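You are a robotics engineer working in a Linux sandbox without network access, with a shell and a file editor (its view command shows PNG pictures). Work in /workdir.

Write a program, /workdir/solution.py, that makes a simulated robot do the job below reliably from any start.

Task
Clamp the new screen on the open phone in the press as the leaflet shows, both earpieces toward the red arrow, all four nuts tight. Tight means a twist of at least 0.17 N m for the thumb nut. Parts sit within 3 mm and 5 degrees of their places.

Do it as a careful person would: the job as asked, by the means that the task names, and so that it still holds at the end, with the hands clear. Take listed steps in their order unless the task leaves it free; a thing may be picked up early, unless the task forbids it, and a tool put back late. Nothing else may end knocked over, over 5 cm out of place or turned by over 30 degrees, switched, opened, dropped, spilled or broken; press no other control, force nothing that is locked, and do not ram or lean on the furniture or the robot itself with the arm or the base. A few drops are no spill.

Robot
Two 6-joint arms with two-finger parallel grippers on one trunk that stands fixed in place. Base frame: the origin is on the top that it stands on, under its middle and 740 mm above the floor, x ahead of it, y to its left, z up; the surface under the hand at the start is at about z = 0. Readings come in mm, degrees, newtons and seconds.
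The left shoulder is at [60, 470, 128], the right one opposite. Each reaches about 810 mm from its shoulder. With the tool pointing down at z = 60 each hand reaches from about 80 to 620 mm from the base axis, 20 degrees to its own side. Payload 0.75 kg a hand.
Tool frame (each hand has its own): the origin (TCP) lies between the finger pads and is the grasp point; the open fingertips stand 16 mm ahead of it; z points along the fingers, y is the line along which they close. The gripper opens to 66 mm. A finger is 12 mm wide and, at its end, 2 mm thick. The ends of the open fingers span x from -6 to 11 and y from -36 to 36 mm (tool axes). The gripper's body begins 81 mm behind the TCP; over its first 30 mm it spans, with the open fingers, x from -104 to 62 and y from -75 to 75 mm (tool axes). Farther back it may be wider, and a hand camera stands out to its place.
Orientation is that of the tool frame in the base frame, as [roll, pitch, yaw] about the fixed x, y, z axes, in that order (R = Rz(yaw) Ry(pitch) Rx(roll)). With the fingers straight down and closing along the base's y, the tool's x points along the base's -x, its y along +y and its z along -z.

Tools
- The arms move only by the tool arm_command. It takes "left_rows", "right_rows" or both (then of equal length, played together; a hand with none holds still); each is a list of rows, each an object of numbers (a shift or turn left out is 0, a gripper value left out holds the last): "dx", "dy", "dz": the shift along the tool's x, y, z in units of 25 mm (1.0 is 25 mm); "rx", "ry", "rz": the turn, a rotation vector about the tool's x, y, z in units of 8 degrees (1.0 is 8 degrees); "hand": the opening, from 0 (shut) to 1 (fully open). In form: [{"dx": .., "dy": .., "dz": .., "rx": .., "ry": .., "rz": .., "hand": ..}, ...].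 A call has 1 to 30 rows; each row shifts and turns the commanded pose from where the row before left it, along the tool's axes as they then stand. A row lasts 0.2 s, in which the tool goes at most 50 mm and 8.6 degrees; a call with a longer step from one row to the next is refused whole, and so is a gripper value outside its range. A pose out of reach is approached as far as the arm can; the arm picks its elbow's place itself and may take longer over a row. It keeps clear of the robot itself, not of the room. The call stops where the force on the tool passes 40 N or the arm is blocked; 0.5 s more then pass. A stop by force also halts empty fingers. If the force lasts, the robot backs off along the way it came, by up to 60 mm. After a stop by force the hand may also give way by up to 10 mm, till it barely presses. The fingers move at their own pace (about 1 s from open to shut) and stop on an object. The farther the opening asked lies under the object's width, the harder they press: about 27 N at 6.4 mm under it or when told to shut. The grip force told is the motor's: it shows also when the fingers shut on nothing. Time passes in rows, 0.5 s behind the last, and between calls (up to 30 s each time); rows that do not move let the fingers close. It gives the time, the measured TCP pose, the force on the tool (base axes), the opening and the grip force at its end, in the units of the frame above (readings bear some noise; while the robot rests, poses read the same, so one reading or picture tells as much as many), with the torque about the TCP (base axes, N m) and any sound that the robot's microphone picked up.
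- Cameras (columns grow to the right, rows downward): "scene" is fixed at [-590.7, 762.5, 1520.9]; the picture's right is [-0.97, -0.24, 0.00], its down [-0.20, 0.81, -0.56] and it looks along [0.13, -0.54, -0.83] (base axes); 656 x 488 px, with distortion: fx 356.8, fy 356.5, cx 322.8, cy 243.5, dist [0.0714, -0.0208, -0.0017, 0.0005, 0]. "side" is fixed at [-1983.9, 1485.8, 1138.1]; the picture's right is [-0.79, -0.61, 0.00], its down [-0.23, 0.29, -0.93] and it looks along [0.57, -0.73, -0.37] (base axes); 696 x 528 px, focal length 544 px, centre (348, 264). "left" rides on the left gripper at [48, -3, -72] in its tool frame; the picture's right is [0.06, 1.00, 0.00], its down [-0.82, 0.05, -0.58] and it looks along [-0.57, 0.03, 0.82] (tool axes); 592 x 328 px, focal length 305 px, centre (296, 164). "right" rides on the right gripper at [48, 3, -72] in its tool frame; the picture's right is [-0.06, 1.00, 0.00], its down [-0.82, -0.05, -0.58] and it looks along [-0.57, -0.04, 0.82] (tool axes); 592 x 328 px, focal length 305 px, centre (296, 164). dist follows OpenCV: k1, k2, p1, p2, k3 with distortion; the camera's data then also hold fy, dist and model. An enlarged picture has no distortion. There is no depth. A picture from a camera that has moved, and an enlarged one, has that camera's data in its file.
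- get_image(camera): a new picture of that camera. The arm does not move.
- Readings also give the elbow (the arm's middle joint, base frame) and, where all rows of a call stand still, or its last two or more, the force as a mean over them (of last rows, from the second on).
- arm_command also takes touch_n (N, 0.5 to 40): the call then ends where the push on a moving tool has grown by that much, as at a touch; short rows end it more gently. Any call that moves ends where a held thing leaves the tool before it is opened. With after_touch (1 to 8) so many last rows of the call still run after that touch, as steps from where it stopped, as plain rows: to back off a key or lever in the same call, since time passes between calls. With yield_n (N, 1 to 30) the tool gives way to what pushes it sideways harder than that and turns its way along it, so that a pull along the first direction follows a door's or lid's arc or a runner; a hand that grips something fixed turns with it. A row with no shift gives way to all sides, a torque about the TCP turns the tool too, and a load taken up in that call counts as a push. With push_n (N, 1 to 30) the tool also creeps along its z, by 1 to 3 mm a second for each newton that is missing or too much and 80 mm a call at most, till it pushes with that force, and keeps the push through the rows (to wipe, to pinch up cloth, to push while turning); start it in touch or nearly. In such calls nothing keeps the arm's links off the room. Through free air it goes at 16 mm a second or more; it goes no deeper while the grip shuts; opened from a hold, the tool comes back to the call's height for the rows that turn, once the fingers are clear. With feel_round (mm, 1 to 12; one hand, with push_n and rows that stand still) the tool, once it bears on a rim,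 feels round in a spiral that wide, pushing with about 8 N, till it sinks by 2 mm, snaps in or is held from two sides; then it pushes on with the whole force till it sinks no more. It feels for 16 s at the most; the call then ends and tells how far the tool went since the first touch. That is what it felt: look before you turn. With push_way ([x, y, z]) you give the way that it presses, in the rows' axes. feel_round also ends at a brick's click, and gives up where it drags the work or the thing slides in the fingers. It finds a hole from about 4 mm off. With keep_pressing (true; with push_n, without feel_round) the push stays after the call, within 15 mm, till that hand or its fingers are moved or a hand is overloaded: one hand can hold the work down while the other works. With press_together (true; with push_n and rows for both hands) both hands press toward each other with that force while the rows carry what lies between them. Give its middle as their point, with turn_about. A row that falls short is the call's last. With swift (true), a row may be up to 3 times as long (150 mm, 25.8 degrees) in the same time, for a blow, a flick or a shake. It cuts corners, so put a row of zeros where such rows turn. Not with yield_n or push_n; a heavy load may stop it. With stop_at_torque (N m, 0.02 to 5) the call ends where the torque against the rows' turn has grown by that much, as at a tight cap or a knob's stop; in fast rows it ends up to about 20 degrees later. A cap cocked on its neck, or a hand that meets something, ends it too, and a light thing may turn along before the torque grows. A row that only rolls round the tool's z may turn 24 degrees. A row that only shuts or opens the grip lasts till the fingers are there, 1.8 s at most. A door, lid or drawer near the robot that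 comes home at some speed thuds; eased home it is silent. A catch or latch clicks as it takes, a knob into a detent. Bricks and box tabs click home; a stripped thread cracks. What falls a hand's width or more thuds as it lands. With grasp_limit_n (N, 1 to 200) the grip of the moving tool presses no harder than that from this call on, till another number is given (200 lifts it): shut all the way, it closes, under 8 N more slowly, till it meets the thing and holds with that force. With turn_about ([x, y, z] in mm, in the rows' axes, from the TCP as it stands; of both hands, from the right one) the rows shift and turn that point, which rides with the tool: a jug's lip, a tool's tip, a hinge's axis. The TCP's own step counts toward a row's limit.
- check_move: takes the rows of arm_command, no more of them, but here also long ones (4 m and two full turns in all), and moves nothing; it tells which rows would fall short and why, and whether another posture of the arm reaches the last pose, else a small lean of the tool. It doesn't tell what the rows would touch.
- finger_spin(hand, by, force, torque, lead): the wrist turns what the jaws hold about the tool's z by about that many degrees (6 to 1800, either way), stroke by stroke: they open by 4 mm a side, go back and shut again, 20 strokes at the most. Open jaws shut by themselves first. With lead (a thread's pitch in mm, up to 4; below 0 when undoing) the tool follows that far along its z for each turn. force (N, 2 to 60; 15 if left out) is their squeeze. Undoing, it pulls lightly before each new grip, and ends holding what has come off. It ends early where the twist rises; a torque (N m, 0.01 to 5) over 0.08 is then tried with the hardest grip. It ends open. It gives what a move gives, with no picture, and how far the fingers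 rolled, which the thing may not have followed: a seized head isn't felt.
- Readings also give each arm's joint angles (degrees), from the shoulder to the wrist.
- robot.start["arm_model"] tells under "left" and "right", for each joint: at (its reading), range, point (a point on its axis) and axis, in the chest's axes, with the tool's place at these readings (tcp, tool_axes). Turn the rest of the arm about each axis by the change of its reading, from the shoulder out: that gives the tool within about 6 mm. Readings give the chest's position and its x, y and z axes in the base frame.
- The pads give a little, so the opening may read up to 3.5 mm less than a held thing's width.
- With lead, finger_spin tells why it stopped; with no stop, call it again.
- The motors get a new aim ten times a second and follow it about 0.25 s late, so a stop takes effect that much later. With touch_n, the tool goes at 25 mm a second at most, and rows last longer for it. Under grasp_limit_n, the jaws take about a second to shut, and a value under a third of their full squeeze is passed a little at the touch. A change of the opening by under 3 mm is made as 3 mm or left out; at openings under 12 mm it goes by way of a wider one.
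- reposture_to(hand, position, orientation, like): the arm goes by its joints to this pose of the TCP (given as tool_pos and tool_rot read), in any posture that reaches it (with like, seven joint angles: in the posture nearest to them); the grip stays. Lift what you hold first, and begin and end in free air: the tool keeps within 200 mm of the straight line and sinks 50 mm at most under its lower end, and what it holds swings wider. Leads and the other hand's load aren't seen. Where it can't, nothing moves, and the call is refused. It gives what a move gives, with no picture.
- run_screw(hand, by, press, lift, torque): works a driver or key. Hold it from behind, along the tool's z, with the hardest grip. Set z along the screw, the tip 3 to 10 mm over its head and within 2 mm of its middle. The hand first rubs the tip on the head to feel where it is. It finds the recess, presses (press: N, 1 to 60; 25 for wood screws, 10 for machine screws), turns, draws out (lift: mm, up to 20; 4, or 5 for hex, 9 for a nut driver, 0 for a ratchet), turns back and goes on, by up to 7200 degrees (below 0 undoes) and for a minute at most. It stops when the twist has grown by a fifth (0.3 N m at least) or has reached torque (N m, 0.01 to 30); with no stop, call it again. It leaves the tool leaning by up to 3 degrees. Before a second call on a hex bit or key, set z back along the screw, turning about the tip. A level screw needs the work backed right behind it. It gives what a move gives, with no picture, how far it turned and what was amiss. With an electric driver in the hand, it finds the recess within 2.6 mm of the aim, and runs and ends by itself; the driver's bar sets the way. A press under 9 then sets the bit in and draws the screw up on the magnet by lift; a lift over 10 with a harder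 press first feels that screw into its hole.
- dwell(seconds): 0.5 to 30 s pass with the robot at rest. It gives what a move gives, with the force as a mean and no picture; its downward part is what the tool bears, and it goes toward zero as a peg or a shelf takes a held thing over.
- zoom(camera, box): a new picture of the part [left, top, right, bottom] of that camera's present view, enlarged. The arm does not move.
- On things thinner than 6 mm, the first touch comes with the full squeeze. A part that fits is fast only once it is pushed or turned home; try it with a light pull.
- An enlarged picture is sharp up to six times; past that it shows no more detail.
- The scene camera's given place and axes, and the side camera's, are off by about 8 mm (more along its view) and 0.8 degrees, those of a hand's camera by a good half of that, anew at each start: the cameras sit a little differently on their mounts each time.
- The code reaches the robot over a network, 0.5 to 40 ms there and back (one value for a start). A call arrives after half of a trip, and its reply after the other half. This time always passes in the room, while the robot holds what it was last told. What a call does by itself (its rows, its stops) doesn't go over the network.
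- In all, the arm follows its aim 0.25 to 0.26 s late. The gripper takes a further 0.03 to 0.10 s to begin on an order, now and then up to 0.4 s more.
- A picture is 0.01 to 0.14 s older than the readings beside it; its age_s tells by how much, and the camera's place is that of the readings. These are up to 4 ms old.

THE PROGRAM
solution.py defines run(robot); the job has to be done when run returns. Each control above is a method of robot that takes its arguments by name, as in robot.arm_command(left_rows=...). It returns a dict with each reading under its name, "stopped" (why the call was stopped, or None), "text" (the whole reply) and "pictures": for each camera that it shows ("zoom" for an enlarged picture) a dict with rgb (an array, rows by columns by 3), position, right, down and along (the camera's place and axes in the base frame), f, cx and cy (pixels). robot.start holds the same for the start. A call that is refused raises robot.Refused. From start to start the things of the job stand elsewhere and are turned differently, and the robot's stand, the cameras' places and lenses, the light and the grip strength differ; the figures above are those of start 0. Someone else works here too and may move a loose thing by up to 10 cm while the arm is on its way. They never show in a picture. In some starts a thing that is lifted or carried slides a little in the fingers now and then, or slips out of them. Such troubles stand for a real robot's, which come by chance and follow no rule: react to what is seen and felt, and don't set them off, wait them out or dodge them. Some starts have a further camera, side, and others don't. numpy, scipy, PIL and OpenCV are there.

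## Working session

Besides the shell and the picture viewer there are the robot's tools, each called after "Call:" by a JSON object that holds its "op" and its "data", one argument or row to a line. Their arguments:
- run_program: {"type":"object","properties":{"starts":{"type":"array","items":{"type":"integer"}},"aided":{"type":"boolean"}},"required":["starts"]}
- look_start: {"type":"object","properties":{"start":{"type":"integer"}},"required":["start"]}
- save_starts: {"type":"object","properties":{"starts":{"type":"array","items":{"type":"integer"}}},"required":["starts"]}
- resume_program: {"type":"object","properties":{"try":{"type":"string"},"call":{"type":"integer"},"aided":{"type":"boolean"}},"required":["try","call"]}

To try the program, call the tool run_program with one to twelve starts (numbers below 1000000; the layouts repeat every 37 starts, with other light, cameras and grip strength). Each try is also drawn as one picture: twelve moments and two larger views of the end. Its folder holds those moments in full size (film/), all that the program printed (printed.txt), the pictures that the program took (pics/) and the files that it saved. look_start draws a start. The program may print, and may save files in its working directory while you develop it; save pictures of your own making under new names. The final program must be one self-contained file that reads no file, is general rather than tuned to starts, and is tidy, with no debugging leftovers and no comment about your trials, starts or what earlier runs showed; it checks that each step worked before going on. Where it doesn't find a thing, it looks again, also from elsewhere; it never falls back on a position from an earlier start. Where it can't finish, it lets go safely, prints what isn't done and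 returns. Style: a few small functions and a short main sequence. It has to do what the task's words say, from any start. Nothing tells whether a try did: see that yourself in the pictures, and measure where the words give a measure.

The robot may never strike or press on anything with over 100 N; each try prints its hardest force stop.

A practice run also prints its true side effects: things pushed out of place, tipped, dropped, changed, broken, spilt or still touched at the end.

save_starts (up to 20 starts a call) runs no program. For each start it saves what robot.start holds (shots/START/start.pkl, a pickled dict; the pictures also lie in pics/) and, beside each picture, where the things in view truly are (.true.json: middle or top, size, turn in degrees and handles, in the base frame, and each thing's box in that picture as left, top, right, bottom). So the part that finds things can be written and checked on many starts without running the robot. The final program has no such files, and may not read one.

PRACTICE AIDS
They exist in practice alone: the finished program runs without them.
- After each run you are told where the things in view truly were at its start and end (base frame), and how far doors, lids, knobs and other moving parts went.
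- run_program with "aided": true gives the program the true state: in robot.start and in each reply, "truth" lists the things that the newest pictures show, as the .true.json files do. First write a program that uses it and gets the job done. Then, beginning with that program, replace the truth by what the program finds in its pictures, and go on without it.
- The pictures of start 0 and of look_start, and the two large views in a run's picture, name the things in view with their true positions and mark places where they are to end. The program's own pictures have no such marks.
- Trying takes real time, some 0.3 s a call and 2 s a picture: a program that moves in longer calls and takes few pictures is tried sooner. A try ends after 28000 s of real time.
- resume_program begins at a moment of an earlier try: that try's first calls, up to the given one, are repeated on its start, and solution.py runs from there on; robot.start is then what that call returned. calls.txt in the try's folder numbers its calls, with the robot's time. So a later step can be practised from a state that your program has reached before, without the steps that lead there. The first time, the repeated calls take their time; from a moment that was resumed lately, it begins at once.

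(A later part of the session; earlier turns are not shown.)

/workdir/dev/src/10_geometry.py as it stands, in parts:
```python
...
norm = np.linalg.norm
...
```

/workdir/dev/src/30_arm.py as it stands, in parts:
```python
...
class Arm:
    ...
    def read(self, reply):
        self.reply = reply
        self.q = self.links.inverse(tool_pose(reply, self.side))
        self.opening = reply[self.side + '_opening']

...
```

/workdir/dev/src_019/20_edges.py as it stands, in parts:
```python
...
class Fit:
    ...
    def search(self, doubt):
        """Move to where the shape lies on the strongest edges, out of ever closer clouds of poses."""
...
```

```bash
cd /workdir; cat > dev/h2.py <<'E'
import re,sys,numpy as np
for s in sys.argv[2:]:
    L=open(f'/workdir/runs/{sys.argv[1]}_start{s}/out.txt').read().split('\n');N={};prev=None;und=None;fw=None
    key=lambda l:tuple(int(float(v)/20) for v in re.search(r'\[([-\d.]+), ([-\d.]+),',l).groups())
    def get(l):
        p=np.array([float(v) for v in re.search(r'\[([-\d.]+), ([-\d.]+),',l).groups()])
        for k in N:
            if np.linalg.norm(p-k)<10:return N[k]
        N[tuple(p)]=dict(t=[]);return N[tuple(p)]
    for l in L:
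        if l.startswith('CATCH') and 'None' not in l: get(l)['y0']=float(l.split()[1])
        if l.startswith('UNDO'): und=[float(v) for v in l.split('op')[0].split()[1:]]
        if l.startswith('FWD'): fw=[float(v) for v in l.split('op')[0].split()[1:]]
        if l.startswith('TOTAL tight') and 'unknown' not in l: get(l)['t'].append(int(l.split()[2]));get(l)['y']=float(l.split()[4])
        if l.startswith('TOTAL probe') and 'unknown' not in l: get(l).update(u=und,f=fw,p=int(l.split()[2]))
    print('==',s)
    for k,n in N.items():
        if 'u' in n: print('  ',np.array(k),'y0',n.get('y0'),'yend',n['y'],n['t'][3:][:8],'..',n['t'][-1],'probe',n['p'],'undo',np.array(n['u']).reshape(5,4).mean(1).round(2),'fwd',n['f'][-7:])
E
python3 dev/h2.py 027 0 1 2 5 7 9 11 13 14 15 16 19
```

```text
== 0
   [185. -94.] y0 93.0 yend 8.0 [2145, 2221, 2237, 2245, 2244, 2240, 2229, 2226] .. 2245 probe 2245 undo [-0.08 -0.2  -0.21 -0.18 -0.24] fwd [0.22, 0.2, 0.31, 0.16, 0.32, 0.41, 0.61]
   [185. -18.] y0 57.0 yend -126.0 [2161, 2246, 2282, 2324, 2322, 2306, 2276, 2269] .. 2343 probe 2342 undo [-0.16 -0.38 -0.37 -0.32 -0.27] fwd [0.4, 0.4, 0.4, 0.41, 0.45, 0.39, 0.5]
   [251. -18.] y0 -176.0 yend 129.0 [2152, 2215, 2215, 2215, 2215, 2215, 2215, 2204] .. 2215 probe 2215 undo [-0.07 -0.09 -0.06 -0.06 -0.07] fwd [0.03, 0.02, 0.05, 0.02, 0.02, 0.45, 0.49]
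   [251. -94.] y0 -152.0 yend 141.0 [2155, 2200, 2234, 2241, 2227, 2217, 2192, 2187] .. 2227 probe 2197 undo [-0.37 -0.41 -0.4  -0.37 -0.35] fwd [0.35, 0.44, 0.3, 0.41, 0.41, 0.39, 0.46]
== 1
   [401.  82.] y0 -119.0 yend -158.0 [2152, 2199, 2197, 2199, 2199, 2199] .. 2199 probe 2199 undo [-0.09 -0.1  -0.07 -0.07 -0.05] fwd [0.09, 0.09, 0.11, 0.1, 0.35, 0.41, 0.48]
   [335.   6.] y0 -153.0 yend 98.0 [2162, 2248, 2257, 2269, 2269, 2269] .. 2269 probe 2269 undo [-0.38 -0.33 -0.34 -0.28 -0.23] fwd [0.37, 0.37, 0.36, 0.42, 0.41, 0.45, 0.55]
   [335.  82.] y0 89.0 yend -58.0 [2162, 2249, 2289, 2294, 2306, 2307] .. 2307 probe 2300 undo [-0.35 -0.31 -0.34 -0.27 -0.24] fwd [0.3, 0.41, 0.42, 0.42, 0.44, 0.45, 0.47]
   [401.   6.] y0 150.0 yend 72.0 [2155, 2236, 2237, 2237, 2238, 2238] .. 2238 probe 2217 undo [-0.28 -0.5  -0.48 -0.46 -0.41] fwd [0.1, 0.26, 0.32, 0.35, 0.45, 0.45, 0.49]
== 2
   [401. -94.] y0 179.0 yend 15.0 [2164, 2253, 2323, 2324] .. 2324 probe 2298 undo [-0.48 -0.44 -0.39 -0.36 -0.31] fwd [0.11, 0.22, 0.39, 0.37, 0.34, 0.4, 0.46]
   [335. -94.] y0 -153.0 yend 73.0 [2163, 2253, 2294, 2294] .. 2294 probe 2294 undo [-0.17 -0.14 -0.12 -0.13 -0.08] fwd [0.19, 0.11, 0.12, 0.23, 0.28, 0.43, 0.63]
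   [335. -18.] y0 -63.0 yend 161.0 [2161, 2247, 2295, 2296] .. 2296 probe 2279 undo [-0.37 -0.35 -0.31 -0.29 -0.25] fwd [0.34, 0.35, 0.32, 0.36, 0.4, 0.38, 0.46]
   [401. -18.] y0 61.0 yend -36.0 [2154, 2240, 2257, 2257] .. 2257 probe 2257 undo [-0.1  -0.08 -0.09 -0.06 -0.08] fwd [0.04, 0.08, 0.08, 0.09, 0.11, 0.34, 0.5]
== 5
   [185. -18.] y0 -60.0 yend 136.0 [2163, 2253, 2304, 2320, 2320, 2324] .. 2324 probe 2313 undo [-0.16 -0.37 -0.38 -0.33 -0.31] fwd [0.37, 0.32, 0.36, 0.38, 0.44, 0.41, 0.47]
   [185. -94.] y0 -179.0 yend 81.0 [2154, 2192, 2230, 2256, 2260, 2260] .. 2260 probe 2256 undo [-0.17 -0.33 -0.32 -0.34 -0.26] fwd [0.39, 0.34, 0.3, 0.4, 0.45, 0.42, 0.47]
   [251. -18.] y0 -179.0 yend 112.0 [2154, 2229, 2229, 2229, 2228, 2229] .. 2229 probe 2229 undo [-0.16 -0.14 -0.14 -0.09 -0.11] fwd [0.16, 0.18, 0.13, 0.12, 0.21, 0.27, 0.59]
   [251. -94.] y0 -150.0 yend 170.0 [2141, 2196, 2201, 2200, 2200, 2200] .. 2200 probe 2184 undo [-0.42 -0.42 -0.4  -0.36 -0.2 ] fwd [0.17, 0.38, 0.36, 0.36, 0.36, 0.34, 0.49]
== 7
   [335.   6.] y0 -60.0 yend -146.0 [2162, 2246, 2246, 2246, 2246, 2246] .. 2246 probe 2246 undo [-0.22 -0.27 -0.26 -0.27 -0.23] fwd [0.29, 0.29, 0.33, 0.32, 0.32, 0.36, 0.57]
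   [401.  82.] y0 -118.0 yend -152.0 [2155, 2194, 2194, 2194, 2194, 2194] .. 2194 probe 2194 undo [-0.06 -0.05 -0.06 -0.06 -0.09] fwd [0.02, 0.06, 0.06, 0.08, 0.07, 0.36, 0.5]
   [335.  82.] y0 91.0 yend -48.0 [2165, 2254, 2281, 2285, 2296, 2299] .. 2299 probe 2274 undo [-0.38 -0.38 -0.35 -0.32 -0.25] fwd [0.16, 0.3, 0.27, 0.35, 0.43, 0.37, 0.47]
   [401.   6.] y0 118.0 yend 43.0 [2067, 2154, 2235, 2235, 2235, 2235] .. 2235 probe 2222 undo [-0.32 -0.58 -0.55 -0.54 -0.5 ] fwd [0.16, 0.12, 0.12, 0.11, 0.15, 0.32, 0.49]
== 9
   [185.  32.] y0 0.0 yend -169.0 [2157, 2247, 2326, 2329] .. 2329 probe 2321 undo [-0.41 -0.39 -0.36 -0.33 -0.3 ] fwd [0.39, 0.38, 0.4, 0.45, 0.41, 0.43, 0.48]
   [185. -44.] y0 59.0 yend -60.0 [2158, 2251, 2279, 2279] .. 2279 probe 2279 undo [-0.14 -0.08 -0.09 -0.1  -0.04] fwd [0.12, 0.21, 0.19, 0.17, 0.18, 0.39, 0.57]
   [251. -44.] y0 -120.0 yend 74.0 [2157, 2246, 2325, 2326] .. 2326 probe 2297 undo [-0.42 -0.55 -0.52 -0.43 -0.44] fwd [0.08, 0.16, 0.37, 0.38, 0.58]
   [251.  32.] y0 -150.0 yend 93.0 [2160, 2246, 2277, 2277] .. 2277 probe 2277 undo [-0.12 -0.09 -0.05 -0.06 -0.05] fwd [0.1, 0.18, 0.18, 0.21, 0.23, 0.4, 0.49]
== 11
   [185. -18.] y0 30.0 yend -89.0 [2164, 2253, 2279, 2279] .. 2279 probe 2279 undo [-0.24 -0.24 -0.26 -0.2  -0.13] fwd [0.3, 0.3, 0.26, 0.34, 0.34, 0.41, 0.47]
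   [185. -94.] y0 -31.0 yend 174.0 [2163, 2250, 2315, 2315] .. 2315 probe 2315 undo [-0.16 -0.22 -0.18 -0.14 -0.12] fwd [0.21, 0.24, 0.18, 0.24, 0.29, 0.32, 0.46]
   [251. -18.] y0 -39.0 yend -145.0 [2156, 2243, 2266, 2266] .. 2266 probe 2266 undo [-0.12 -0.08 -0.09 -0.06 -0.03] fwd [0.05, 0.1, 0.12, 0.13, 0.13, 0.35, 0.49]
   [251. -94.] y0 120.0 yend -40.0 [2163, 2252, 2318, 2320] .. 2320 probe 2306 undo [-0.26 -0.44 -0.4  -0.37 -0.32] fwd [0.37, 0.39, 0.39, 0.38, 0.41, 0.45, 0.46]
== 13
   [401. -94.] y0 -118.0 yend 82.0 [2153, 2243, 2320, 2320] .. 2320 probe 2305 undo [-0.43 -0.42 -0.39 -0.35 -0.32] fwd [0.42, 0.41, 0.43, 0.45, 0.4, 0.41, 0.48]
   [335. -94.] y0 -90.0 yend 131.0 [2163, 2250, 2299, 2299] .. 2299 probe 2299 undo [-0.12 -0.08 -0.1  -0.09 -0.1 ] fwd [0.12, 0.14, 0.12, 0.16, 0.27, 0.39, 0.54]
   [335. -18.] y0 117.0 yend -23.0 [2160, 2247, 2299, 2300] .. 2300 probe 2284 undo [-0.38 -0.36 -0.37 -0.32 -0.28] fwd [0.33, 0.38, 0.41, 0.42, 0.38, 0.45, 0.49]
   [401. -18.] y0 -89.0 yend 161.0 [2164, 2250, 2270, 2270] .. 2270 probe 2270 undo [-0.14 -0.09 -0.1  -0.09 -0.08] fwd [0.14, 0.14, 0.14, 0.12, 0.13, 0.38, 0.54]
== 14
   [185.  32.] y0 -89.0 yend 155.0 [2155, 2243, 2275, 2276, 2276] .. 2276 probe 2275 undo [-0.37 -0.36 -0.33 -0.27 -0.27] fwd [0.39, 0.39, 0.38, 0.4, 0.45, 0.41, 0.5]
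   [251.  32.] y0 179.0 yend 107.0 [2159, 2229, 2231, 2232, 2232] .. 2232 probe 2232 undo [-0.06 -0.05 -0.04 -0.03 -0.06] fwd [0.13, 0.09, 0.07, 0.06, 0.25, 0.43, 0.51]
   [185. -44.] y0 -179.0 yend 101.0 [2143, 2207, 2240, 2240, 2240] .. 2240 probe 2240 undo [-0.05 -0.07 -0.07 -0.06 -0.03] fwd [0.06, 0.11, 0.05, 0.14, 0.18, 0.14, 0.5]
   [251. -44.] y0 -88.0 yend -164.0 [2121, 2177, 2236, 2236, 2236] .. 2236 probe 2236 undo [-0.22 -0.24 -0.23 -0.2  -0.14] fwd [0.32, 0.33, 0.33, 0.3, 0.35, 0.39, 0.49]
== 15
   [201. -18.] y0 -30.0 yend -117.0 [2156, 2242, 2247, 2247] .. 2247 probe 2247 undo [-0.1  -0.12 -0.11 -0.06 -0.06] fwd [0.04, 0.06, 0.05, 0.11, 0.11, 0.08, 0.51]
   [135. -94.] y0 150.0 yend 28.0 [2157, 2242, 2282, 2282] .. 2282 probe 2282 undo [-0.09 -0.1  -0.13 -0.09 -0.08] fwd [0.1, 0.1, 0.15, 0.11, 0.24, 0.42, 0.53]
   [135. -18.] y0 120.0 yend -34.0 [2164, 2253, 2313, 2314] .. 2314 probe 2309 undo [-0.37 -0.39 -0.32 -0.27 -0.27] fwd [0.34, 0.38, 0.41, 0.36, 0.43, 0.42, 0.48]
   [201. -94.] y0 -36.0 yend 176.0 [2159, 2245, 2308, 2308] .. 2308 probe 2283 undo [-0.45 -0.43 -0.41 -0.44 -0.34] fwd [0.04, 0.22, 0.32, 0.39, 0.36, 0.41, 0.51]
== 16
   [185.  32.] y0 -121.0 yend 92.0 [2160, 2247, 2307, 2307] .. 2307 probe 2287 undo [-0.43 -0.38 -0.37 -0.35 -0.33] fwd [0.36, 0.36, 0.37, 0.44, 0.35, 0.41, 0.46]
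   [185. -44.] y0 92.0 yend -4.0 [2158, 2244, 2256, 2256] .. 2256 probe 2256 undo [-0.1  -0.1  -0.09 -0.08 -0.09] fwd [0.09, 0.1, 0.09, 0.08, 0.08, 0.27, 0.46]
   [251. -44.] y0 -31.0 yend -99.0 [2159, 2228, 2228, 2228] .. 2228 probe 2228 undo [-0.24 -0.23 -0.19 -0.16 -0.12] fwd [0.17, 0.16, 0.23, 0.26, 0.25, 0.42, 0.59]
   [251.  32.] y0 150.0 yend 95.0 [2160, 2215, 2215, 2215] .. 2215 probe 2215 undo [-0.07 -0.08 -0.05 -0.07 -0.08] fwd [0.1, 0.13, 0.08, 0.08, 0.14, 0.32, 0.48]
== 19
   [401. -94.] y0 -180.0 yend 125.0 [2127, 2173, 2215, 2215] .. 2215 probe 2195 undo [-0.43 -0.42 -0.4  -0.36 -0.32] fwd [0.29, 0.38, 0.45, 0.42, 0.45, 0.44, 0.5]
   [335. -94.] y0 120.0 yend 53.0 [2116, 2186, 2227, 2227] .. 2227 probe 2227 undo [-0.27 -0.34 -0.35 -0.29 -0.24] fwd [0.4, 0.35, 0.4, 0.4, 0.4, 0.31, 0.54]
   [335. -18.] y0 -60.0 yend 178.0 [2163, 2252, 2282, 2282] .. 2282 probe 2282 undo [-0.27 -0.26 -0.24 -0.22 -0.17] fwd [0.28, 0.32, 0.34, 0.37, 0.38, 0.4, 0.57]
   [401. -18.] y0 -30.0 yend -128.0 [2158, 2225, 2257, 2258] .. 2258 probe 2258 undo [-0.15 -0.22 -0.18 -0.16 -0.13] fwd [0.23, 0.29, 0.3, 0.34, 0.34, 0.44, 0.59]
```

```bash
cd /workdir; cat > dev/h3.py <<'E'
import re,sys,numpy as np
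for s in sys.argv[2:]:
    L=open(f'/workdir/runs/{sys.argv[1]}_start{s}/out.txt').read().split('\n');print('==',s);K=[]
    for l in L:
        if l.startswith('TQ'): tq=l
        if l.startswith('TOTAL tight') and 'unknown' not in l:
            p=np.array([float(v) for v in re.search(r'\[([-\d.]+), ([-\d.]+),',l).groups()])
            if not any(np.linalg.norm(p-k)<10 for k in K):K.append(p)
            i=[np.linalg.norm(p-k)<10 for k in K].index(True);t=int(l.split()[2])
            if t>2100: print('ABCD'[i],t,'c'+l.split('corr ')[1].split()[0],' '.join(x.replace(':0.',':').replace(':-0.',':-') for x in tq.split('op')[0].split()[1:]))
E
python3 dev/h3.py 027 9 11 13 15 16
```

```text
== 9
A 2158 c-0 8:01 17:06 26:07 35:05 44:04 53:06 62:11 71:08 81:05 89:05
B 2160 c1 8:13 17:18 26:16 35:17 44:14 53:18 62:18 71:22 79:23 86:21
C 2157 c-0 9:01 18:01 27:02 36:01 45:05 54:02 62:03 71:05 81:10 89:09
D 2157 c-1 9:03 18:01 27:00 36:02 45:02 54:04 63:02 72:02 81:02 90:-02
A 2251 c-0 8:12 17:17 26:15 35:14 44:18 53:19 61:19 70:24 78:24 85:22 93:32
B 2246 c-1 8:23 16:19 24:21 33:19 41:25 49:24 56:24 63:28 70:31 76:33 82:33 87:36
C 2246 c-0 8:09 18:04 27:07 35:01 44:11 53:06 62:06 71:10 80:13 89:17
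D 2247 c1 9:-01 17:02 27:01 36:03 45:05 54:02 63:04 72:04 81:11 89:17
A 2279 c-4 8:30 14:33 19:39 24:40 27:33 32:51
B 2277 c-2 8:35 13:32 18:28 25:45 28:46 30:46 33:56
C 2325 c-4 8:10 17:12 26:18 35:22 43:20 51:31 57:32 63:34 68:40 72:41 76:48 78:50 80:49 83:55
D 2326 c-7 8:17 17:18 26:25 33:26 40:29 46:39 51:31 56:47 59:36 64:42 67:47 69:43 73:45 76:45 79:46 82:47 84:50 86:51
A 2279 c-7 7:55
B 2277 c-7 7:57
C 2326 c-11 7:45 10:47 12:59
D 2329 c-4 7:59
== 11
A 2163 c0 9:08 18:10 27:14 36:10 45:16 54:11 63:10 72:09 81:11 90:11
B 2156 c-0 8:07 18:10 26:16 35:09 44:16 53:14 62:11 71:16 80:18 89:12
C 2163 c-0 9:00 18:07 27:07 36:02 45:03 53:10 62:10 71:10 80:12 89:17
D 2164 c-0 8:06 18:03 27:08 35:07 44:11 54:04 62:06 71:15 80:16 89:14
A 2250 c-1 9:03 18:07 27:12 36:09 44:15 54:16 62:16 71:15 80:26 88:22
B 2243 c-1 8:21 16:23 24:21 32:30 39:13 47:27 54:19 63:33 68:29 75:25 82:32 88:38
C 2252 c0 9:05 18:00 27:05 35:10 44:09 53:13 62:13 71:16 80:14 89:21
D 2253 c-1 8:07 18:03 26:03 35:08 44:12 53:08 62:16 71:29 77:31 83:28 90:36
A 2315 c-8 8:19 17:18 26:29 32:27 39:32 45:35 49:31 55:39 59:39 63:42 67:43 70:49 73:53
B 2266 c-1 8:34 13:33 19:31 24:52
C 2318 c-12 8:14 17:15 26:31 32:32 37:29 44:29 50:41 54:37 58:47 61:43 64:45 67:47 69:49 72:50 75:43 78:43
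D 2279 c-6 8:23 15:25 23:38 27:30 32:59
A 2315 c-7 7:46
B 2266 c-10 7:46 10:52
C 2320 c-5 7:49
D 2279 c-10 7:50 10:54
== 13
A 2163 c1 9:07 18:13 27:11 36:13 45:09 54:15 62:09 71:11 80:14 89:11
B 2164 c0 8:15 17:15 26:13 35:14 44:14 53:18 62:17 71:18 80:17 89:20
C 2153 c-1 9:01 17:05 26:07 36:06 45:04 54:01 63:06 72:04 81:05 90:08
D 2160 c-0 8:07 17:06 26:06 36:06 45:05 53:10 62:12 71:12 80:14 89:14
A 2250 c-1 8:13 17:16 26:19 35:19 43:22 51:23 59:23 67:28 73:24 81:27 88:25
B 2250 c-1 8:20 17:26 24:30 30:30 36:32 41:29 48:29 54:34 60:34 65:34 70:36 75:34 80:31 87:34
C 2243 c0 9:02 17:01 27:05 36:03 45:04 54:03 62:02 71:13 80:10 90:11
D 2247 c-0 8:04 18:09 26:06 35:07 45:08 53:10 62:15 71:19 80:22 87:28
A 2299 c-3 8:22 16:27 22:28 29:32 35:33 41:38 45:39 49:45 52:53
B 2270 c-4 7:39 11:40 16:40 20:47 22:50 24:56
C 2320 c-4 8:15 17:18 26:20 34:24 42:31 48:31 54:34 58:36 63:39 67:46 70:46 73:46 76:45 78:49 81:53
D 2299 c-2 8:29 14:37 19:37 23:37 28:41 32:41 35:47 38:45 40:47 43:40 47:50 50:47 52:49 54:53
A 2299 c-7 7:64
B 2270 c-7 7:66
C 2320 c-7 7:55
D 2300 c-6 7:56
== 15
A 2157 c-0 8:06 18:04 27:06 36:09 44:07 54:06 63:05 71:08 81:08 89:14
B 2156 c-0 8:16 17:22 25:18 34:15 43:16 52:16 61:22 69:22 77:14 86:16
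C 2159 c-1 8:06 17:03 27:05 36:05 45:06 54:03 63:04 72:10 81:07 90:07
D 2164 c-0 8:-01 17:00 27:04 36:00 45:-02 53:06 63:-03 72:05 80:06 89:11
A 2242 c-2 8:15 17:13 26:15 35:16 44:18 53:13 62:25 69:18 78:18 87:21
B 2242 c-2 8:15 17:17 26:21 34:24 41:30 48:34 53:35 58:37 63:40 67:36 71:38 76:42 80:40 83:37 88:45
C 2245 c-0 8:10 18:11 27:-01 36:12 44:16 53:16 62:15 71:20 79:28 86:20
D 2253 c-0 9:03 17:06 27:04 36:06 45:08 54:10 63:05 71:10 80:14 89:15
A 2282 c-3 7:34 13:21 21:37 25:41 29:41 33:41 37:42 40:42 43:60
B 2247 c-2 7:51
C 2308 c-4 8:18 17:25 24:27 31:33 36:37 40:37 45:40 49:42 53:47 55:43 58:44 61:47 64:50 67:51
D 2313 c-4 8:18 17:24 24:33 30:39 34:34 39:38 43:41 47:45 50:44 53:43 56:49 59:46 62:44 64:51
A 2282 c-14 7:49 10:40 14:41
B 2247 c-9 7:50 9:53
C 2308 c-7 7:54
D 2314 c-6 7:56
== 16
A 2158 c-2 8:17 17:13 26:15 35:20 44:14 53:20 61:23 69:21 77:22 85:20 93:23
B 2160 c0 8:09 17:17 26:17 35:18 44:21 52:22 60:22 68:29 74:30 81:29 87:31
C 2159 c-0 9:05 17:13 26:15 35:12 44:18 53:22 61:03 71:00 79:05 88:07
D 2160 c-0 9:09 18:08 27:07 36:05 44:05 54:04 63:06 71:09 80:08 89:10
A 2244 c-0 8:14 17:18 26:24 34:18 43:21 50:20 59:24 66:26 74:34 79:26 86:27
B 2215 c-5 8:24 15:25 23:25 30:26 37:30 43:28 50:34 55:31 60:63
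C 2228 c-4 8:03 18:02 26:03 35:07 44:04 54:07 62:13 70:41 73:61
D 2247 c-0 8:07 17:05 27:04 36:09 45:08 53:10 62:13 71:17 80:25 87:31
A 2256 c-3 8:20 15:65
B 2215 c-6 6:63
C 2228 c-7 7:55
D 2307 c-2 8:26 15:31 21:35 26:37 30:39 35:41 38:44 41:36 46:35 51:46 54:47 56:42 60:47 62:56
A 2256 c-6 6:65
B 2215 c-6 6:65
C 2228 c-6 6:60
D 2307 c-7 7:51
```

```bash
cd /workdir; for s in 0 1 2 5 7 9 11 13 14 15 16 19; do echo $s $(ls runs/027_start$s/pics | grep -c png) $(stat -c %y runs/027_start$s/out.txt runs/027_start$s/film.png | cut -c12-19); done; ls -l --time-style=full-iso runs/027_start2/pics | awk '{print $7,$9}' | grep png | awk 'NR%12==1' | cut -c1-8,19-; head -c 600 runs/027_start2/calls.txt; du -sh runs; df -h /workdir | tail -1
```

```text
0 219 15:22:37 00:00:00
1 230 14:50:57 00:00:00
2 184 14:36:26 00:00:00
5 197 14:51:16 00:00:00
7 210 14:50:40 00:00:00
9 179 14:39:26 00:00:00
11 192 14:37:59 00:00:00
13 244 14:59:30 00:00:00
14 195 14:49:33 00:00:00
15 184 14:33:25 00:00:00
16 212 14:40:52 00:00:00
19 184 14:45:06 00:00:00
00:00:00 000_left.png
00:00:00 064_left.png
00:00:00 1054_zoom.png
00:00:00 1165_zoom.png
00:00:00 1281_zoom.png
00:00:00 1419_right.png
00:00:00 1630_right.png
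00:00:00 187_zoom.png
00:00:00 205_zoom.png
00:00:00 237_zoom.png
00:00:00 364_zoom.png
00:00:00 512_zoom.png
00:00:00 633_zoom.png
00:00:00 759_zoom.png
00:00:00 886_right.png
00:00:00 961_zoom.png
1 1.6 s dwell
2 2.3 s reposture_to
3 3.1 s arm_command
4 3.8 s arm_command
5 5.3 s arm_command
6 6.5 s arm_command
7 8.4 s arm_command
8 9.2 s arm_command
9 10.7 s dwell
10 11.4 s reposture_to
11 12.2 s arm_command
12 12.9 s arm_command
13 14.5 s arm_command
14 15.6 s arm_command
15 18.4 s arm_command
16 19.3 s arm_command
17 25.9 s arm_command
18 26.6 s arm_command
19 27.3 s arm_command
20 27.4 s get_image
21 29.5 s arm_command
22 30.3 s arm_command
23 31.0 s arm_command
24 31.0 s get_image
25 33.2 s arm_command
26 33.9 s arm_command
27 34.7 s arm_command
28 34.7 s get_image
29 36.9 s arm_com5.2G	runs
/dev/vda        252G  6.8G   75G   9% /
```

```bash
cd /workdir; grep -av "candidate\|hover\|   sink" runs/027_start1/out.txt | cut -c1-170 | sed -n '8,120p'
```

```text
sightings [9, 9] [True, True]
calibration [ 0.    0.    0.    1.24 -0.07 -0.16 -2.45 -0.88  1.81  0.83  2.71  2.95 -0.16 -0.11 -0.12 -0.09 -0.39 -0.39 -0.31 -0.03  1.26 -0.51  0.02 -2.63  1.3   6.02 -
  0.57] cost 29.77480425729813 157
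  fixture leaflet [  11. -161.   -9.   -0.   -0. -180.] 0.66
  fixture tray [255. -40. -12.  -0.  -0.  -0.] 0.73
  fixture rack [-225. -110.   -4.   -0.    0.   -0.] 0.87
STOCK [('bed', 400, 383, 19, 0), ('hone', 328, 264, 18, 0), ('reen', 405, 264, 16, 0), ('pad', 483, 265, 19, 0), (' bar', 250, -329, 6, 0), (' bar', 215, -111, 5, 0), ('l
PICK guide pin right 152.7
FORCE 31 [ 35.  39.  50.   3.  92. -34.] 174.3
  refit guide pin [ 0.6 -0.2 -1.7 -0.3 -0.3  0. ] z 46.9 lean 1 0.9 0.9 46
  sits guide pin [-100.6 -116.1   -3.1   -0.3   -0.4   -0.1]
  grip [  1.  -0.  -5.  -2.  -8. -30.] 22.0 [ 36.  41.  63.   6.  69. -26.] [55. 35. 73.  3. 65. -6.]
FORCE 33 [ 36.  39.  54.   6.  81. -26.] 177.1
  refit guide pin [-0.3  0.2  0.8 -0.3 -0.3 -0. ] z 47.8 lean 1 0.82 0.74 87
  shut 8.4 [-0.78 -1.   -0.48] 30.5
  hold [ 0.  -0.1 -0.5  0.1  1.3 -0. ] 0.94 16 opening 8.4
  hold [ 0.1 -0.1 -0.1 -0.2  0.4  0.4] 0 0 opening 8.4
  hold [ 0.4 -0.  -0.7  0.  -0.2  0. ] 0 0 opening 8.4
  gate 12 True [-0.3  -0.36  6.73] [0. 0. 0.]
  refit guide pin [ 0.4 -0.4  0.  -0.  -0.1  0. ] z 50.0 lean 0 0.92 0.92 47
  sits guide pin [ 0.4 -0.4  0.  -0.  -0.1  0. ]
DONE guide pin 218.4
PICK guide pin right 218.4
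  refit guide pin [ 0.9  0.1 -1.  -0.1  0.5  0. ] z 47.1 lean 0 0.92 0.92 48
  sits guide pin [-138.4 -115.7   -2.9   -0.1    0.4   -0.1]
  grip [ 1.  0. -6.  0. -0.  0.] 22.0 [ 34.  42.  61.   2.  78. -57.] [53. 46. 54.  3. 81. 22.]
  refit guide pin [-0.3 -0.   0.5  0.2  0.4 -0. ] z 47.6 lean 1 0.88 0.85 92
  shut 8.6 [ 0.67 -0.64 -1.17] 29.5
  hold [ 0.1 -0.2 -0.2  0.  -0.4  0. ] 0.86 12 opening 8.6
  hold [ 1.  -0.1 -1.8  0.1 -1.   0. ] 1.0 13 opening 8.6
  hold [-0.  -0.1 -0.1  0.  -0.8  0.2] 0 0 opening 8.4
  hold [-1.2  0.1 -6.8 -0.1  3.2  0.4] 0 0 opening 8.4
  gate 12 True [0.42 0.27 7.21] [0. 0. 0.]
  refit guide pin [ 0.2  0.   0.3  0.1 -0.1 -0. ] z 50.3 lean 0 0.86 0.86 44
  sits guide pin [ 0.2  0.   0.3  0.1 -0.1 -0. ]
DONE guide pin 260.5
PICK guide pin right 260.5
  refit guide pin [-0.  -0.8 -0.   0.  -0.2  0. ] z 48.2 lean 0 0.71 0.71 37
  sits guide pin [-311.  -115.9   -1.8   -0.    -0.2   -0.1]
  grip [ -1.   1.  -6. -13. -22. -59.] 22.0 [31. 24. 97.  2. 36. -0.] [62. 51. 47.  1. 59.  2.]
  refit guide pin [ 0.3 -0.5 -0.3  0.   0.3 -0. ] z 47.9 lean 0 0.72 0.69 75
  shut 8.6 [-0.52  0.07 -0.1 ] 30.5
FORCE 35 [62. 43. 46.  1. 63.  2.] 286.7
FORCE 31 [62. 49. 46.  1. 61.  2.] 288.2
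  hold [-0.7 -0.2 -1.1  0.1  2.9 -0.1] 0.59 13 opening 8.6
  hold [-4.4 -0.1 -1.3  0.1 16.1 -0.1] 0.61 14 opening 8.6
  hold [ 0.  -0.9 -0.6  0.7  1.7 -1. ] 0.43 9 opening 8.4
  hold [-0.1 -0.9 -2.   0.6  2.5 -1. ] 0.32 6 opening 8.4
  gate 12 False [ 1.17 -2.68 15.61] [0. 0. 0.]
  hold [-1.   0.  -0.2 -0.1  1.5  0.1] 0.4 8 opening 8.4
  hold [-1.8 -0.1 -0.9  0.  -5.2 -0. ] 0.3 6 opening 8.4
  hold [ 0.  -0.   0.1 -0.1  0.4  0.1] 0.32 7 opening 8.4
  hold [  6.2  -0.    8.5  -0.  -20.3   0. ] 0.6 9 opening 8.4
  gate 12 False [ 0.49 -1.91 15.51] [0. 0. 0.]
  hold [-0.3 -0.  -0.1 -0.1 -0.3  0.1] 0.33 7 opening 8.4
  hold [  0.4   0.    5.5   0.  -12.9  -0.1] 0.35 8 opening 8.4
  hold [ 0.1 -1.  -0.7  0.7  2.8 -1. ] 0.52 11 opening 8.4
  hold [ 0.  -1.  -0.8  0.6  3.6 -1. ] 0.43 9 opening 8.4
  gate 12 False [ 1.22 -2.91 15.59] [0. 0. 0.]
  hold [-0.6 -0.  -0.4 -0.1 -1.8  0.2] 0.35 7 opening 8.4
  hold [  1.9  -0.    4.8   0.1 -20.9  -0.1] 0.43 9 opening 8.4
  hold [-0.3 -0.  -0.  -0.1 -7.3  0.2] 0.29 6 opening 8.4
  hold [  3.2   0.2   5.1  -0.1 -27.7   0.1] 0.36 8 opening 8.4
  gate 12 False [ 1.14 -1.41 15.59] [0. 0. 0.]
  hold [ 0.7 -0.   0.1 -0.1  0.6  0.1] 0.36 8 opening 8.4
  hold [  3.8   0.    3.6   0.  -14.1  -0.1] 0.57 13 opening 8.4
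  hold [-0.2  0.  -1.5 -0.1  0.9  0.1] 0.3 6 opening 8.4
  hold [  5.6   0.    5.2   0.  -21.9  -0. ] 0.56 9 opening 8.4
  gate 12 False [ 1.34 -2.39 15.58] [0. 0. 0.]
  hold [-0.1  0.   0.1 -0.1 -0.6  0.1] 0.29 6 opening 8.4
  hold [  0.8  -0.    2.2   0.  -13.8   0. ] 0.37 7 opening 8.4
  hold [-0.3 -0.3 -0.9  0.2 -0.5 -0.3] 0.1 2 opening 8.4
  hold [  5.   -0.    3.7  -0.  -17.8   0.1] 0.56 9 opening 8.4
  gate 12 False [ 0.59 -1.47 15.14] [0. 0. 0.]
  hold [ 2.   0.   0.6  0.  -1.9 -0. ] 0.43 10 opening 8.4
  hold [  0.3  -0.    1.9   0.  -13.5  -0. ] 0.33 6 opening 8.4
  hold [ 0.2 -0.9  0.5  0.6  1.3 -0.8] 0.29 6 opening 8.4
  hold [ 1.9 -0.3 -3.4  0.2  6.9 -0.3] 0.36 8 opening 8.4
  gate 12 False [ 1.77 -3.93 15.69] [0. 0. 0.]
  hold [ 0.1 -1.3 -0.1  0.7  0.1 -1.1] 0.32 6 opening 8.4
  hold [  1.5  -0.    2.8  -0.  -23.6   0.1] 0.37 7 opening 8.4
  hold [ 0.1 -0.1  0.3 -0.3  5.1 -0.1] 0 0 opening 8.4
  hold [ -3.1  -1.2   4.1   1.1 -20.6  -0.9] 0 0 opening 8.4
  gate 12 True [-1.16  1.58  8.93] [0. 0. 0.]
TROUBLE the guide pin does not go into its place 382.8
  hold [ 2.4 -0.   0.7  0.1  1.4 -0.3] 0.5 12 opening 8.4
  hold [ 2.3 -0.2  0.3 -0.  -6.5  0.1] 0.52 11 opening 8.4
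STOCK [('bed', 400, 383, 19, 0), ('hone', 327, 264, 18, 0), ('reen', 404, 264, 17, 0), ('pad', 483, 265, 19, 0), (' bar', 250, -329, 5, 0), (' bar', 215, -110, 5, 0), ('l
PICK guide pin right 433.9
  refit guide pin [ 0.2 -1.2 -0.3 -0.2 -0.1  0. ] z 48.0 lean 0 0.75 0.75 39
  sits guide pin [-310.3 -117.    -2.    -0.2   -0.2   -0.1]
  grip [ -1.   1.  -6. -13. -22. -59.] 22.0 [31. 24. 97.  2. 36. -0.] [62. 51. 47.  1. 59.  2.]
  refit guide pin [-0.5  0.8  0.5  0.2  0.5  0. ] z 48.5 lean 0 0.7 0.68 73
  shut 8.4 [-0.67 -0.47 -0.41] 30.2
FORCE 32 [63. 43. 47.  1. 62.  2.] 494.8
FORCE 31 [63. 48. 48.  1. 60.  2.] 496.4
  hold [ 0.2 -0.1 -0.3  0.  -0.4 -0. ] 0.59 13 opening 8.4
  hold [-0.2 -0.  -2.1  0.1  3.1 -0.1] 0.8 16 opening 8.4
FORCE 37 [62. 47. 50.  1. 56.  1.] 498.0
  hold [-0.7 -0.  -0.5 -0.1 -7.7  0.1] 0.44 8 opening 8.4
  hold [-1.6  0.  -4.  -0.1  0.9  0.1] 0.47 9 opening 8.4
  gate 12 False [ 1.75 -2.61 13.94] [0. 0. 0.]
  hold [-0.1  0.  -0.5 -0.   2.   0. ] 0.5 10 opening 8.4
  hold [ 0.3 -0.   3.6 -0.1 -5.1  0.1] 0.62 15 opening 8.4
FORCE 36 [62. 49. 40.  0. 67.  1.] 510.2
STOP stopped (right hand): the force on the tool passed its limit at 40 N (the readings are fro [351.51 109.65  50.44] [62. 53. 42.  1. 64.  2.] 515.0
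TEXT stops so far: 1, the hardest at 40 N 516.9
  hold [ 0.1  0.  -0.   0.3  0.2 -0.2] 0.48 11 opening 8.4
  hold [-0.3  0.  -2.1  0.1  2.5 -0.1] 0.6 12 opening 8.4
  gate 12 True [ 1.5  -2.65 13.5 ] [0. 0. 0.]
TEXT stops so far: 1, the hardest at 40 N 517.8
TEXT stops so far: 1, the hardest at 40 N 519.6
TEXT stops so far: 1, the hardest at 40 N 521.4
```

```bash
cd /workdir/dev; cat g1.py; cat g3.py; grep -av "candidate\|hover\|   sink\|TEXT" ../runs/027_start1/out.txt | cut -c1-150 | sed -n '116,175p'
```

```text
from lib import *
K={k.name:k for k in PARTS+[PRESS,STUD,RACK,TRAY,LEAFLET,TABLE]}
def show(run,kind,sel,path='/tmp/a.png',cols=3,scale=1,gamma=.7):
    D,A,un=load(f'../runs/{run}/log.pkl');R=[d for d in D['data'] if d[0] in('refit','hold') and (kind is None or d[1]==kind)];ims=[]
    print(len(R),[(i,d[0][0]) for i,d in enumerate(R)][:60])
    for i in sel:
        if i>=len(R):break
        d=R[i];v=un(d[5][-1]);s=scale*520/v.rgb.shape[1];im=draw(v,K[d[1]].shape,d[3],s,gamma=gamma)
        ims.append(cv2.putText(im,'%d %s %s %.2f'%(i,d[0],d[1][-5:],d[7]),(4,16),0,.55,(255,0,255),2))
    sheet(ims,cols,path)
if __name__=='__main__': show(sys.argv[1],None if sys.argv[2]=='-' else sys.argv[2],eval(sys.argv[3]),cols=int(sys.argv[4]) if len(sys.argv)>4 else 3,scale=float(sys.argv[5]) if len(sys.argv)>5 else 1)
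from g1 import *
ims=[]
for run in sys.argv[2:]:
    D,A,un=load(f'../runs/{run}/log.pkl');R=[d for d in D['data'] if d[0] in('refit','hold') and d[1]==sys.argv[1]]
    k=[i for i,d in enumerate(R) if d[0]=='hold'];n=[i for i in k if i+1<len(R) and R[i+1][0]=='refit'][0]
    for d in R[n-1:n+2]:
        v=un(d[5][-1]);s=520/v.rgb.shape[1];im=draw(v,K[d[1]].shape,d[3],s)
        ims.append(cv2.putText(im,'%s %s %.2f'%(run,d[0],d[7]),(4,16),0,.55,(255,0,255),2))
sheet(ims,3,'/tmp/a.png')
  gate 12 True [ 1.5  -2.65 13.5 ] [0. 0. 0.]
FORCE 38 [62. 47. 46.  1. 61.  2.] 527.1
  refit guide pin [-0.4 -0.4  0.4 -0.7 -0.4 -0. ] z 50.4 lean 1 0.84 0.84 37
  sits guide pin [-0.4 -0.4  0.4 -0.7 -0.4 -0. ]
DONE guide pin 527.9
PICK guide pin right 527.9
  refit guide pin [-0.  -0.7  0.1 -0.2  0.1 -0. ] z 48.4 lean 0 0.87 0.87 45
  sits guide pin [-348.8 -116.1   -1.6   -0.3    0.2   -0.1]
  grip [ -1.   1.  -6. -13. -22. -59.] 22.0 [ 26.  21. 102.   5.  34.  -6.] [60. 56. 38.  2. 63. -1.]
  refit guide pin [-0.5  0.4  0.4  0.4  0.2  0. ] z 48.9 lean 0 0.57 0.56 60
  refit guide pin [-0.8  0.8  0.5  0.1 -0.1 -0. ] z 49.0 lean 0 0.77 0.77 41
  shut 8.6 [-0.99  0.6  -0.33] 29.9
FORCE 33 [60. 44. 45.  2. 58. -1.] 553.0
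FORCE 31 [60. 50. 47.  2. 56. -1.] 554.5
  hold [ 0.  -0.1 -0.1  0.2  0.4 -0.2] 0.88 21 opening 8.6
FORCE 37 [59. 52. 36.  2. 66. -2.] 556.3
FORCE 39 [60. 55. 37.  2. 64. -1.] 566.1
  hold [-0.   0.1  0.  -0.  -0.1  0. ] 0.91 21 opening 8.6
  gate 12 False [ 0.65 -1.75 12.79] [0. 0. 0.]
  hold [-0.  -0.   0.  -0.   0.1  0. ] 0.88 21 opening 8.6
STOP stopped (right hand): the force on the tool passed its limit at 40 N (the readings are fro [387.85 107.58  73.57] [59. 54. 35.  2. 66. -2.] 571.4
  hold [-0.3 -0.  -0.9  0.  -1.4 -0. ] 0.81 17 opening 8.4
  gate 12 True [-0.11 -0.44  9.56] [0. 0. 0.]
STOP stopped (right hand): the force on the tool passed its limit at 40 N (the readings are fro [380.75 109.21  46.1 ] [60. 56. 38.  3. 63. -1.] 592.3
FORCE 33 [60. 55. 39.  3. 62. -1.] 594.1
STOP stopped in row 3 (right hand): the force on the tool passed its limit at 40 N (the reading [370.29 113.33  70.58] [61. 51. 42.  3. 61. -1.] 601.6
FORCE 33 [61. 51. 42.  3. 61. -1.] 601.6
  refit guide pin [-0.3 -0.3  0.6  0.4  0.1  0. ] z 50.6 lean 0 0.8 0.8 41
  sits guide pin [-0.3 -0.3  0.6  0.4  0.1  0. ]
DONE guide pin 603.1
PICK bed left 468.3
FORCE 37 [61. 45. 46.  3. 57. -1.] 604.5
  refit bed [-0.1 -0.6 -0.6  0.2 -0.2 -0. ] z 22.4 lean 0 1.0 1.0 93
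  sits bed [339.5 -36.3  -3.6  -0.1  -0.3  88.3]
  grip [ -1.   0.  10.   0.  -0. 180.] 66 [-16.  11. 116.   3.  52. -20.] [-56.  40.  66.   3.  72.  29.]
  refit bed [ 0.5 -0.1 -0.1 -0.   0.4  0.1] z 22.4 lean 0 0.99 0.99 165
  shut 54.8 [0.09 0.5  0.02] 29.1
  hold [-0.3  0.1 -0.1  0.2 -0.  -0. ] 0.98 54 opening 54.8
  hold [-0.1  0.   0.1  0.   0.   0. ] 0.98 54 opening 54.8
  gate 52.4 True [ 0.33  0.21 47.02] [0. 0. 0.]
  hold [-0.3  0.   0.   0.1  0.2 -0. ] 0.93 53 opening 54.8
  gate 32 True [-0.06  0.27 25.49] [0. 0. 0.]
  refit bed [-0.6 -0.4 -0.1  0.1  0.  -0.2] z 25.9 lean 0 1.0 1.0 71
  sits bed [-0.6 -0.4 -0.1  0.1  0.  -0.2]
DONE bed 661.6
PICK phone left 661.6
  refit phone [-0.6 -0.1 -2.1 -0.1  0.2 -0.1] z 20.1 lean 0 0.96 0.96 233
  sits phone [219.5  37.9 -13.9  -0.1   0.4   0. ]
  grip [ -1.   0.  10.   0.  -0. 180.] 66 [-39.   9. 120.   3.  50.  45.] [-56.  40.  65.   3.  74.  29.]
  refit phone [ 0.2 -0.3  1.1 -0.4 -0.4  0.1] z 21.2 lean 1 0.77 0.72 328
  shut 57.2 [ 0.21 -0.12 -0.1 ] 29.7
  hold [ 0.2  0.1 -0.3  0.2 -0.3  0. ] 0.91 139 opening 57.2
  hold [ 0.   0.   0.  -0.1 -0.   0. ] 0.9 137 opening 57.2
  gate 44.4 True [ 0.49  0.2  38.43] [0. 0. 0.]
  hold [-0.   0.   0.   0.1  0.   0. ] 0.9 137 opening 57.2
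  gate 24.0 True [ 0.26  0.46 18.41] [0. 0. 0.]
  refit phone [-0.8 -0.2 -1.2 -0.1  0.1 -0. ] z 32.8 lean 0 0.96 0.96 158
  sits phone [-0.8 -0.2 -1.2 -0.1  0.1 -0. ]
DONE phone 709.1
PICK screen left 709.1
```

```bash
cd /workdir; grep -av "candidate\|hover\|   sink\|TEXT\|hold\|gate" runs/027_start16/out.txt | cut -c1-220 | awk '/DONE pressure plate/{f=1} f' | sed -n '1,45p'; echo; grep -av "candidate\|hover\|   sink\|TEXT\|hold\|gate\|regrip\|turn" runs/027_start13/out.txt | cut -c1-220 | awk '/PUSH/{f=1} f' | sed -n '1,40p';  grep -av "candidate\|hover\|   sink\|TEXT\|hold\|gate\|regrip\|turn" runs/027_start13/out.txt | cut -c1-220 | grep -B16 -m1 PUSH
```

```text
DONE pressure plate 602.4
PICK clamp bar right 602.4
  refit clamp bar [ 0.2  0.4 -1.   0.2 -1.  -0.2] z 8.5 lean 1 0.99 0.99 131
  sits clamp bar [   7.8 -339.8  -54.1    0.3   -1.     9.4]
  grip [ 1.  0.  9.  0. -0.  0.] 29.6 [ 28. -16. 151.  -1.  43.  16.] [70. 24. 87. -1. 69. 67.]
  refit clamp bar [-0.  -0.   0.2  0.3  0.1 -0. ] z 8.8 lean 1 0.92 0.83 220
  shut 16.7 [0.13 0.83 0.46] 32.7
  refit clamp bar [-0.7  0.9  2.   0.1 -0.1 -0.2] z 64.6 lean 0 0.88 0.88 80
  sits clamp bar [-0.7  0.9  2.   0.1 -0.1 -0.2]
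DONE clamp bar 649.4
  refit clamp bar [-0.1 -0.  -0.3  0.4 -0.1 -0. ] z 9.6 lean 0 0.96 0.96 127
PUSH clamp bar [304. 122.   5.] [ 360.  121.   22.   -0.   -0. -100.] [-55.  -0.  -0.] 681.1
STOCK [(' nut', 301, -19, 7, 0), (' nut', 299, -107, 7, 0), (' nut', 251, -296, 7, 0), (' nut', 66, -78, 7, 0), (' bar', 254, 124, 5, 0)] missing []
  refit clamp bar [ 0.4 -0.4 -0.4 -0.5  0.8  0.4] z 9.2 lean 1 0.98 0.98 130
PUSH clamp bar [253. 125.   4.] [198. 125.  20.  -0.  -0. -20.] [55. -1.  0.] 783.9
STOCK [(' nut', 299, -107, 7, 0), (' nut', 300, -19, 7, 0), (' nut', 251, -296, 8, 0), (' nut', 65, -78, 7, 0), (' bar', 305, 122, 5, 0)] missing []
  refit clamp bar [-0.2  0.1 -0.9 -0.1  1.   0.4] z 9.2 lean 1 0.97 0.97 128
PUSH clamp bar [305. 122.   4.] [250. 125.  20.  -0.  -0. -20.] [55. -3.  0.] 885.0
STOCK [(' nut', 299, -107, 7, 0), (' nut', 300, -19, 7, 0), (' nut', 251, -296, 7, 0), (' nut', 65, -78, 7, 0), (' bar', 354, 121, 5, 0)] missing []
PICK clamp bar left 966.2
  refit clamp bar [-0.3 -0.3 -0.3  0.4 -0.2 -0.1] z 9.5 lean 0 0.98 0.98 108
  sits clamp bar [-134.8  -88.9  -53.1    0.4   -0.2   -4.9]
  grip [-21.   0.   9.   0.   8.   0.] 29.6 [-50.  27.  93.   6.  53. 134.] [-69.  26.  84.  -9.  72. -64.]
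  refit clamp bar [-0.1 -0.3  0.5 -0.1  0.   0.2] z 10.0 lean 0 0.88 0.77 194
  shut 16.7 [-0.28  0.02 -0.38] 32.8
  refit clamp bar [ 0.1 -0.1  0.1 -0.2  0.2  0.3] z 62.7 lean 0 0.79 0.79 94
  sits clamp bar [ 0.1 -0.1  0.1 -0.2  0.2  0.3]
DONE clamp bar 1021.5
PICK thumb nut right 940.4
  refit thumb nut [ 0.1 -0.5 -0.1  0.3  0.   1.5] z 14.1 lean 0 0.98 0.98 63
  sits thumb nut [ 53.5  10.7 -67.7   0.4   0.  -10.9]
  grip [  0.  -0.   6.   0.  -0. 165.] 37.0 [  62.   38.   74.   -0.   68. -110.] [76. 35. 64. -1. 80. -1.]
  refit thumb nut [-0.   0.1 -0.2 -0.4 -0.9  0.1] z 13.9 lean 1 0.9 0.81 115
  shut 22.2 [ 0.36 -0.03 -0.86] 33.1
CATCH -121.0 [185.0, 32.0, 75.0] [2.8, 12.8, 16.1]
   turn 170 True q6 164 tq 0.02 op 22.2 [ 0.8  0.2 -0.9] [1.9, 2.6, 10.4] 1075.2
  refit thumb nut [-0.2  0.   0.3  0.   0.3  9. ] z 81.6 lean 0 0.8 0.8 51
  nut [-0.05 -0.25  0.32] reckoned 10.93
TOTAL start 170 yaw 69.0 [185.0, 32.0, 74.0] 0 corr 0 flats -2 h 10.93 1080.1
DONE thumb nut 1080.1
SCREW right [186.2  32.8  81.3] 1080.1
  regrip 22.2 q6 -151
   turn 315 True q6 164 tq 0.05 op 22.0 [ 0.3 -0.1  0.6] [-1.7, -2.7, -1.0] 1095.5
  regrip 22.0 q6 -151
   turn 315 True q6 164 tq 0.01 op 22.0 [-0.  -0.6  1.2] [1.1, 4.2, -1.3] 1108.8

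PUSH thumb nut [ 391. -204.   11.] [ 414. -197.   21.    0.   -0.  100.] [-51. -16.   0.] 1355.5
STOCK [(' nut', 338, -217, 9, 0)] missing []
PICK thumb nut right 1405.9
  refit thumb nut [ 1.   0.8 -1.6  0.7  0.1 -1.9] z 14.0 lean 1 0.31 0.31 20
  refit thumb nut [  -0.1    6.9   -4.1   14.4 -123.8 -126.3] z 11.5 lean 89 0.79 0.79 60
  refit thumb nut [ 0.3  0.8 -0.2 -0.2 -0.2 -2.1] z 12.2 lean 89 0.67 0.17 153
  sits thumb nut [110.5 166.7 -70.3  89.3  -1.3  -9.1]
  refit thumb nut [ 0.   1.3 -0.  -0.5 -0.7 -2.7] z 12.8 lean 89 0.83 0.83 83
  refit thumb nut [ 0.4 -0.9  0.1  0.5  0.8  0.4] z 11.8 lean 89 0.85 0.69 213
PUSH thumb nut [ 339. -217.   12.] [ 362. -214.   22.    0.   -0.  100.] [-52.  -8.   0.] 1511.8
STOCK [(' nut', 287, -221, 7, 0)] missing []
PICK thumb nut right 1563.5
  refit thumb nut [  0.9  -2.  -11.6 179.9  -2.3  -1.1] z 2.4 lean 179 0.24 0.24 21
  refit thumb nut [  -0.8    3.1   -1.8   22.2  -87.6 -144.8] z 12.2 lean 64 0.72 0.72 55
  refit thumb nut [-0.1 -0.7 -0.3 -0.8  0.1 -2.8] z 11.4 lean 63 0.4 0.23 96
  sits thumb nut [162.5 160.3 -69.6  63.2   7.5  -3.4]
ASIDE thumb nut right [ 289. -224.    9.] 64 1616.9
  refit thumb nut [ -0.5   4.4  -0.4 -26.   85.7 140.8] z 15.9 lean 1 0.34 0.34 22
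  refit thumb nut [-0.2 -0.6 -0.7 28.2 -7.1 -0.3] z 11.3 lean 91 0.99 0.99 75
  refit thumb nut [-0.   0.5  0.1 -0.4  2.  -2.8] z 11.8 lean 91 0.68 0.28 155
  refit thumb nut [-0.1  1.6 -0.4 -1.7 -0.5 -0.3] z 12.9 lean 89 0.9 0.9 90
  refit thumb nut [ 0.5 -1.   0.3  0.8  1.4  1.4] z 11.8 lean 90 0.58 0.2 145
PUSH thumb nut [ 288. -225.   13.] [ 311. -222.   22.    0.   -0.  100.] [-52.  -8.   0.] 1722.6
STOCK [(' nut', 237, -227, 7, 0)] missing []
PICK thumb nut right 1773.6
  refit thumb nut [ 0.6 -2.6  0.5 -0.   0.3 -3.1] z 14.6 lean 0 0.27 0.27 17
  refit thumb nut [  -0.7    3.7   -1.3   20.9  -83.9 -146.7] z 12.8 lean 61 0.74 0.74 56
  refit thumb nut [   0.9    3.1   -9.5 -178.7   -2.5   -0.3] z 10.7 lean 118 0.38 0.28 92
  sits thumb nut [212.8 152.9 -69.   60.4   6.8  -3.4]
ASIDE thumb nut right [ 238. -229.    9.] 61 1826.5
  refit thumb nut [ 0.2  1.8  2.7 -4.  -0.3  8.1] z 15.6 lean 57 0.45 0.45 34
  refit thumb nut [-0.1  0.9 -0.  28.8 -8.2  3.7] z 13.5 lean 89 0.87 0.87 66
  refit thumb nut [-0.3 -0.9  0.2  0.2  0.2 -4.9] z 12.6 lean 89 0.64 0.16 147
  grip [ -3.  10.   5. -38.  29. 100.] 37.0 to [ 204. -206.   14.    0.    0.  -15.]
  refit thumb nut [ 0.1 -1.4  0.2  0.2  0.1 -5.8] z 12.1 lean 89 0.84 0.84 118
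  shut 22.8 [0.16 0.48 0.47] 33.2
PICK thumb nut right 1906.3
  refit thumb nut [0.5 0.2 0.1 0.6 0.1 0.2] z 14.2 lean 0 0.98 0.98 63
  sits thumb nut [-142.7 -230.   -67.6    0.2    0.     0.4]
  grip [-0. -0.  6.  0. -0. 75.] 37.0 [ 62.   4. 129.   0.  46.   1.] [53. 49. 40. -0. 91.  8.]
  refit thumb nut [-0.1 -0.1  0.2 -0.   0.1  9.5] z 81.6 lean 0 0.83 0.83 53
  nut [ 0.05 -0.12  0.21] reckoned 10.98
TOTAL start 152 yaw -35.0 [335.0, -18.0, 74.0] 0 corr 1 flats -2 h 10.98 1165.1
DONE thumb nut 1165.1
SCREW right [336.3 -20.5  81.4] 1165.1
  refit thumb nut [ 0.5  0.4 -0.7  0.1  0.   7.9] z 76.1 lean 0 0.83 0.83 53
  nut [-0.1  -0.61 -0.65] reckoned 6.40
TOTAL down 1802 yaw 115.0 [335.0, -18.0, 70.0] 0 corr 1 flats -1 h 6.40 1254.1
ASIDE thumb nut right [ 424. -176.    7.] 180 1254.1
  refit thumb nut [ 0.1 -0.  -0.1  0.7 -0.1  0.1] z -0.1 lean 180 1.0 1.0 88
  grip [   3.   12.  -19. -122.  -93.  -40.] 37.0 to [ 391. -199.   12.  -16. -119. -119.]
  refit thumb nut [ 0.   0.1  0.7  0.6  0.3 -0. ] z -0.8 lean 179 0.84 0.68 147
  shut 22.1 [ 0.89 -0.49 -0.04] 33.4
  refit thumb nut [-0.4 -1.   0.6 -0.2  0.7  5. ] z 10.7 lean 89 0.71 0.71 55
  refit thumb nut [  2.3   2.6  -0.1 -24.4  12.8 -23.8] z 13.8 lean 64 0.79 0.79 60
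  refit thumb nut [ 0.   0.   0.1  0.3  0.1 -3.5] z 13.9 lean 64 0.43 0.22 104
PUSH thumb nut [ 391. -204.   11.] [ 414. -197.   21.    0.   -0.  100.] [-51. -16.   0.] 1355.5
```

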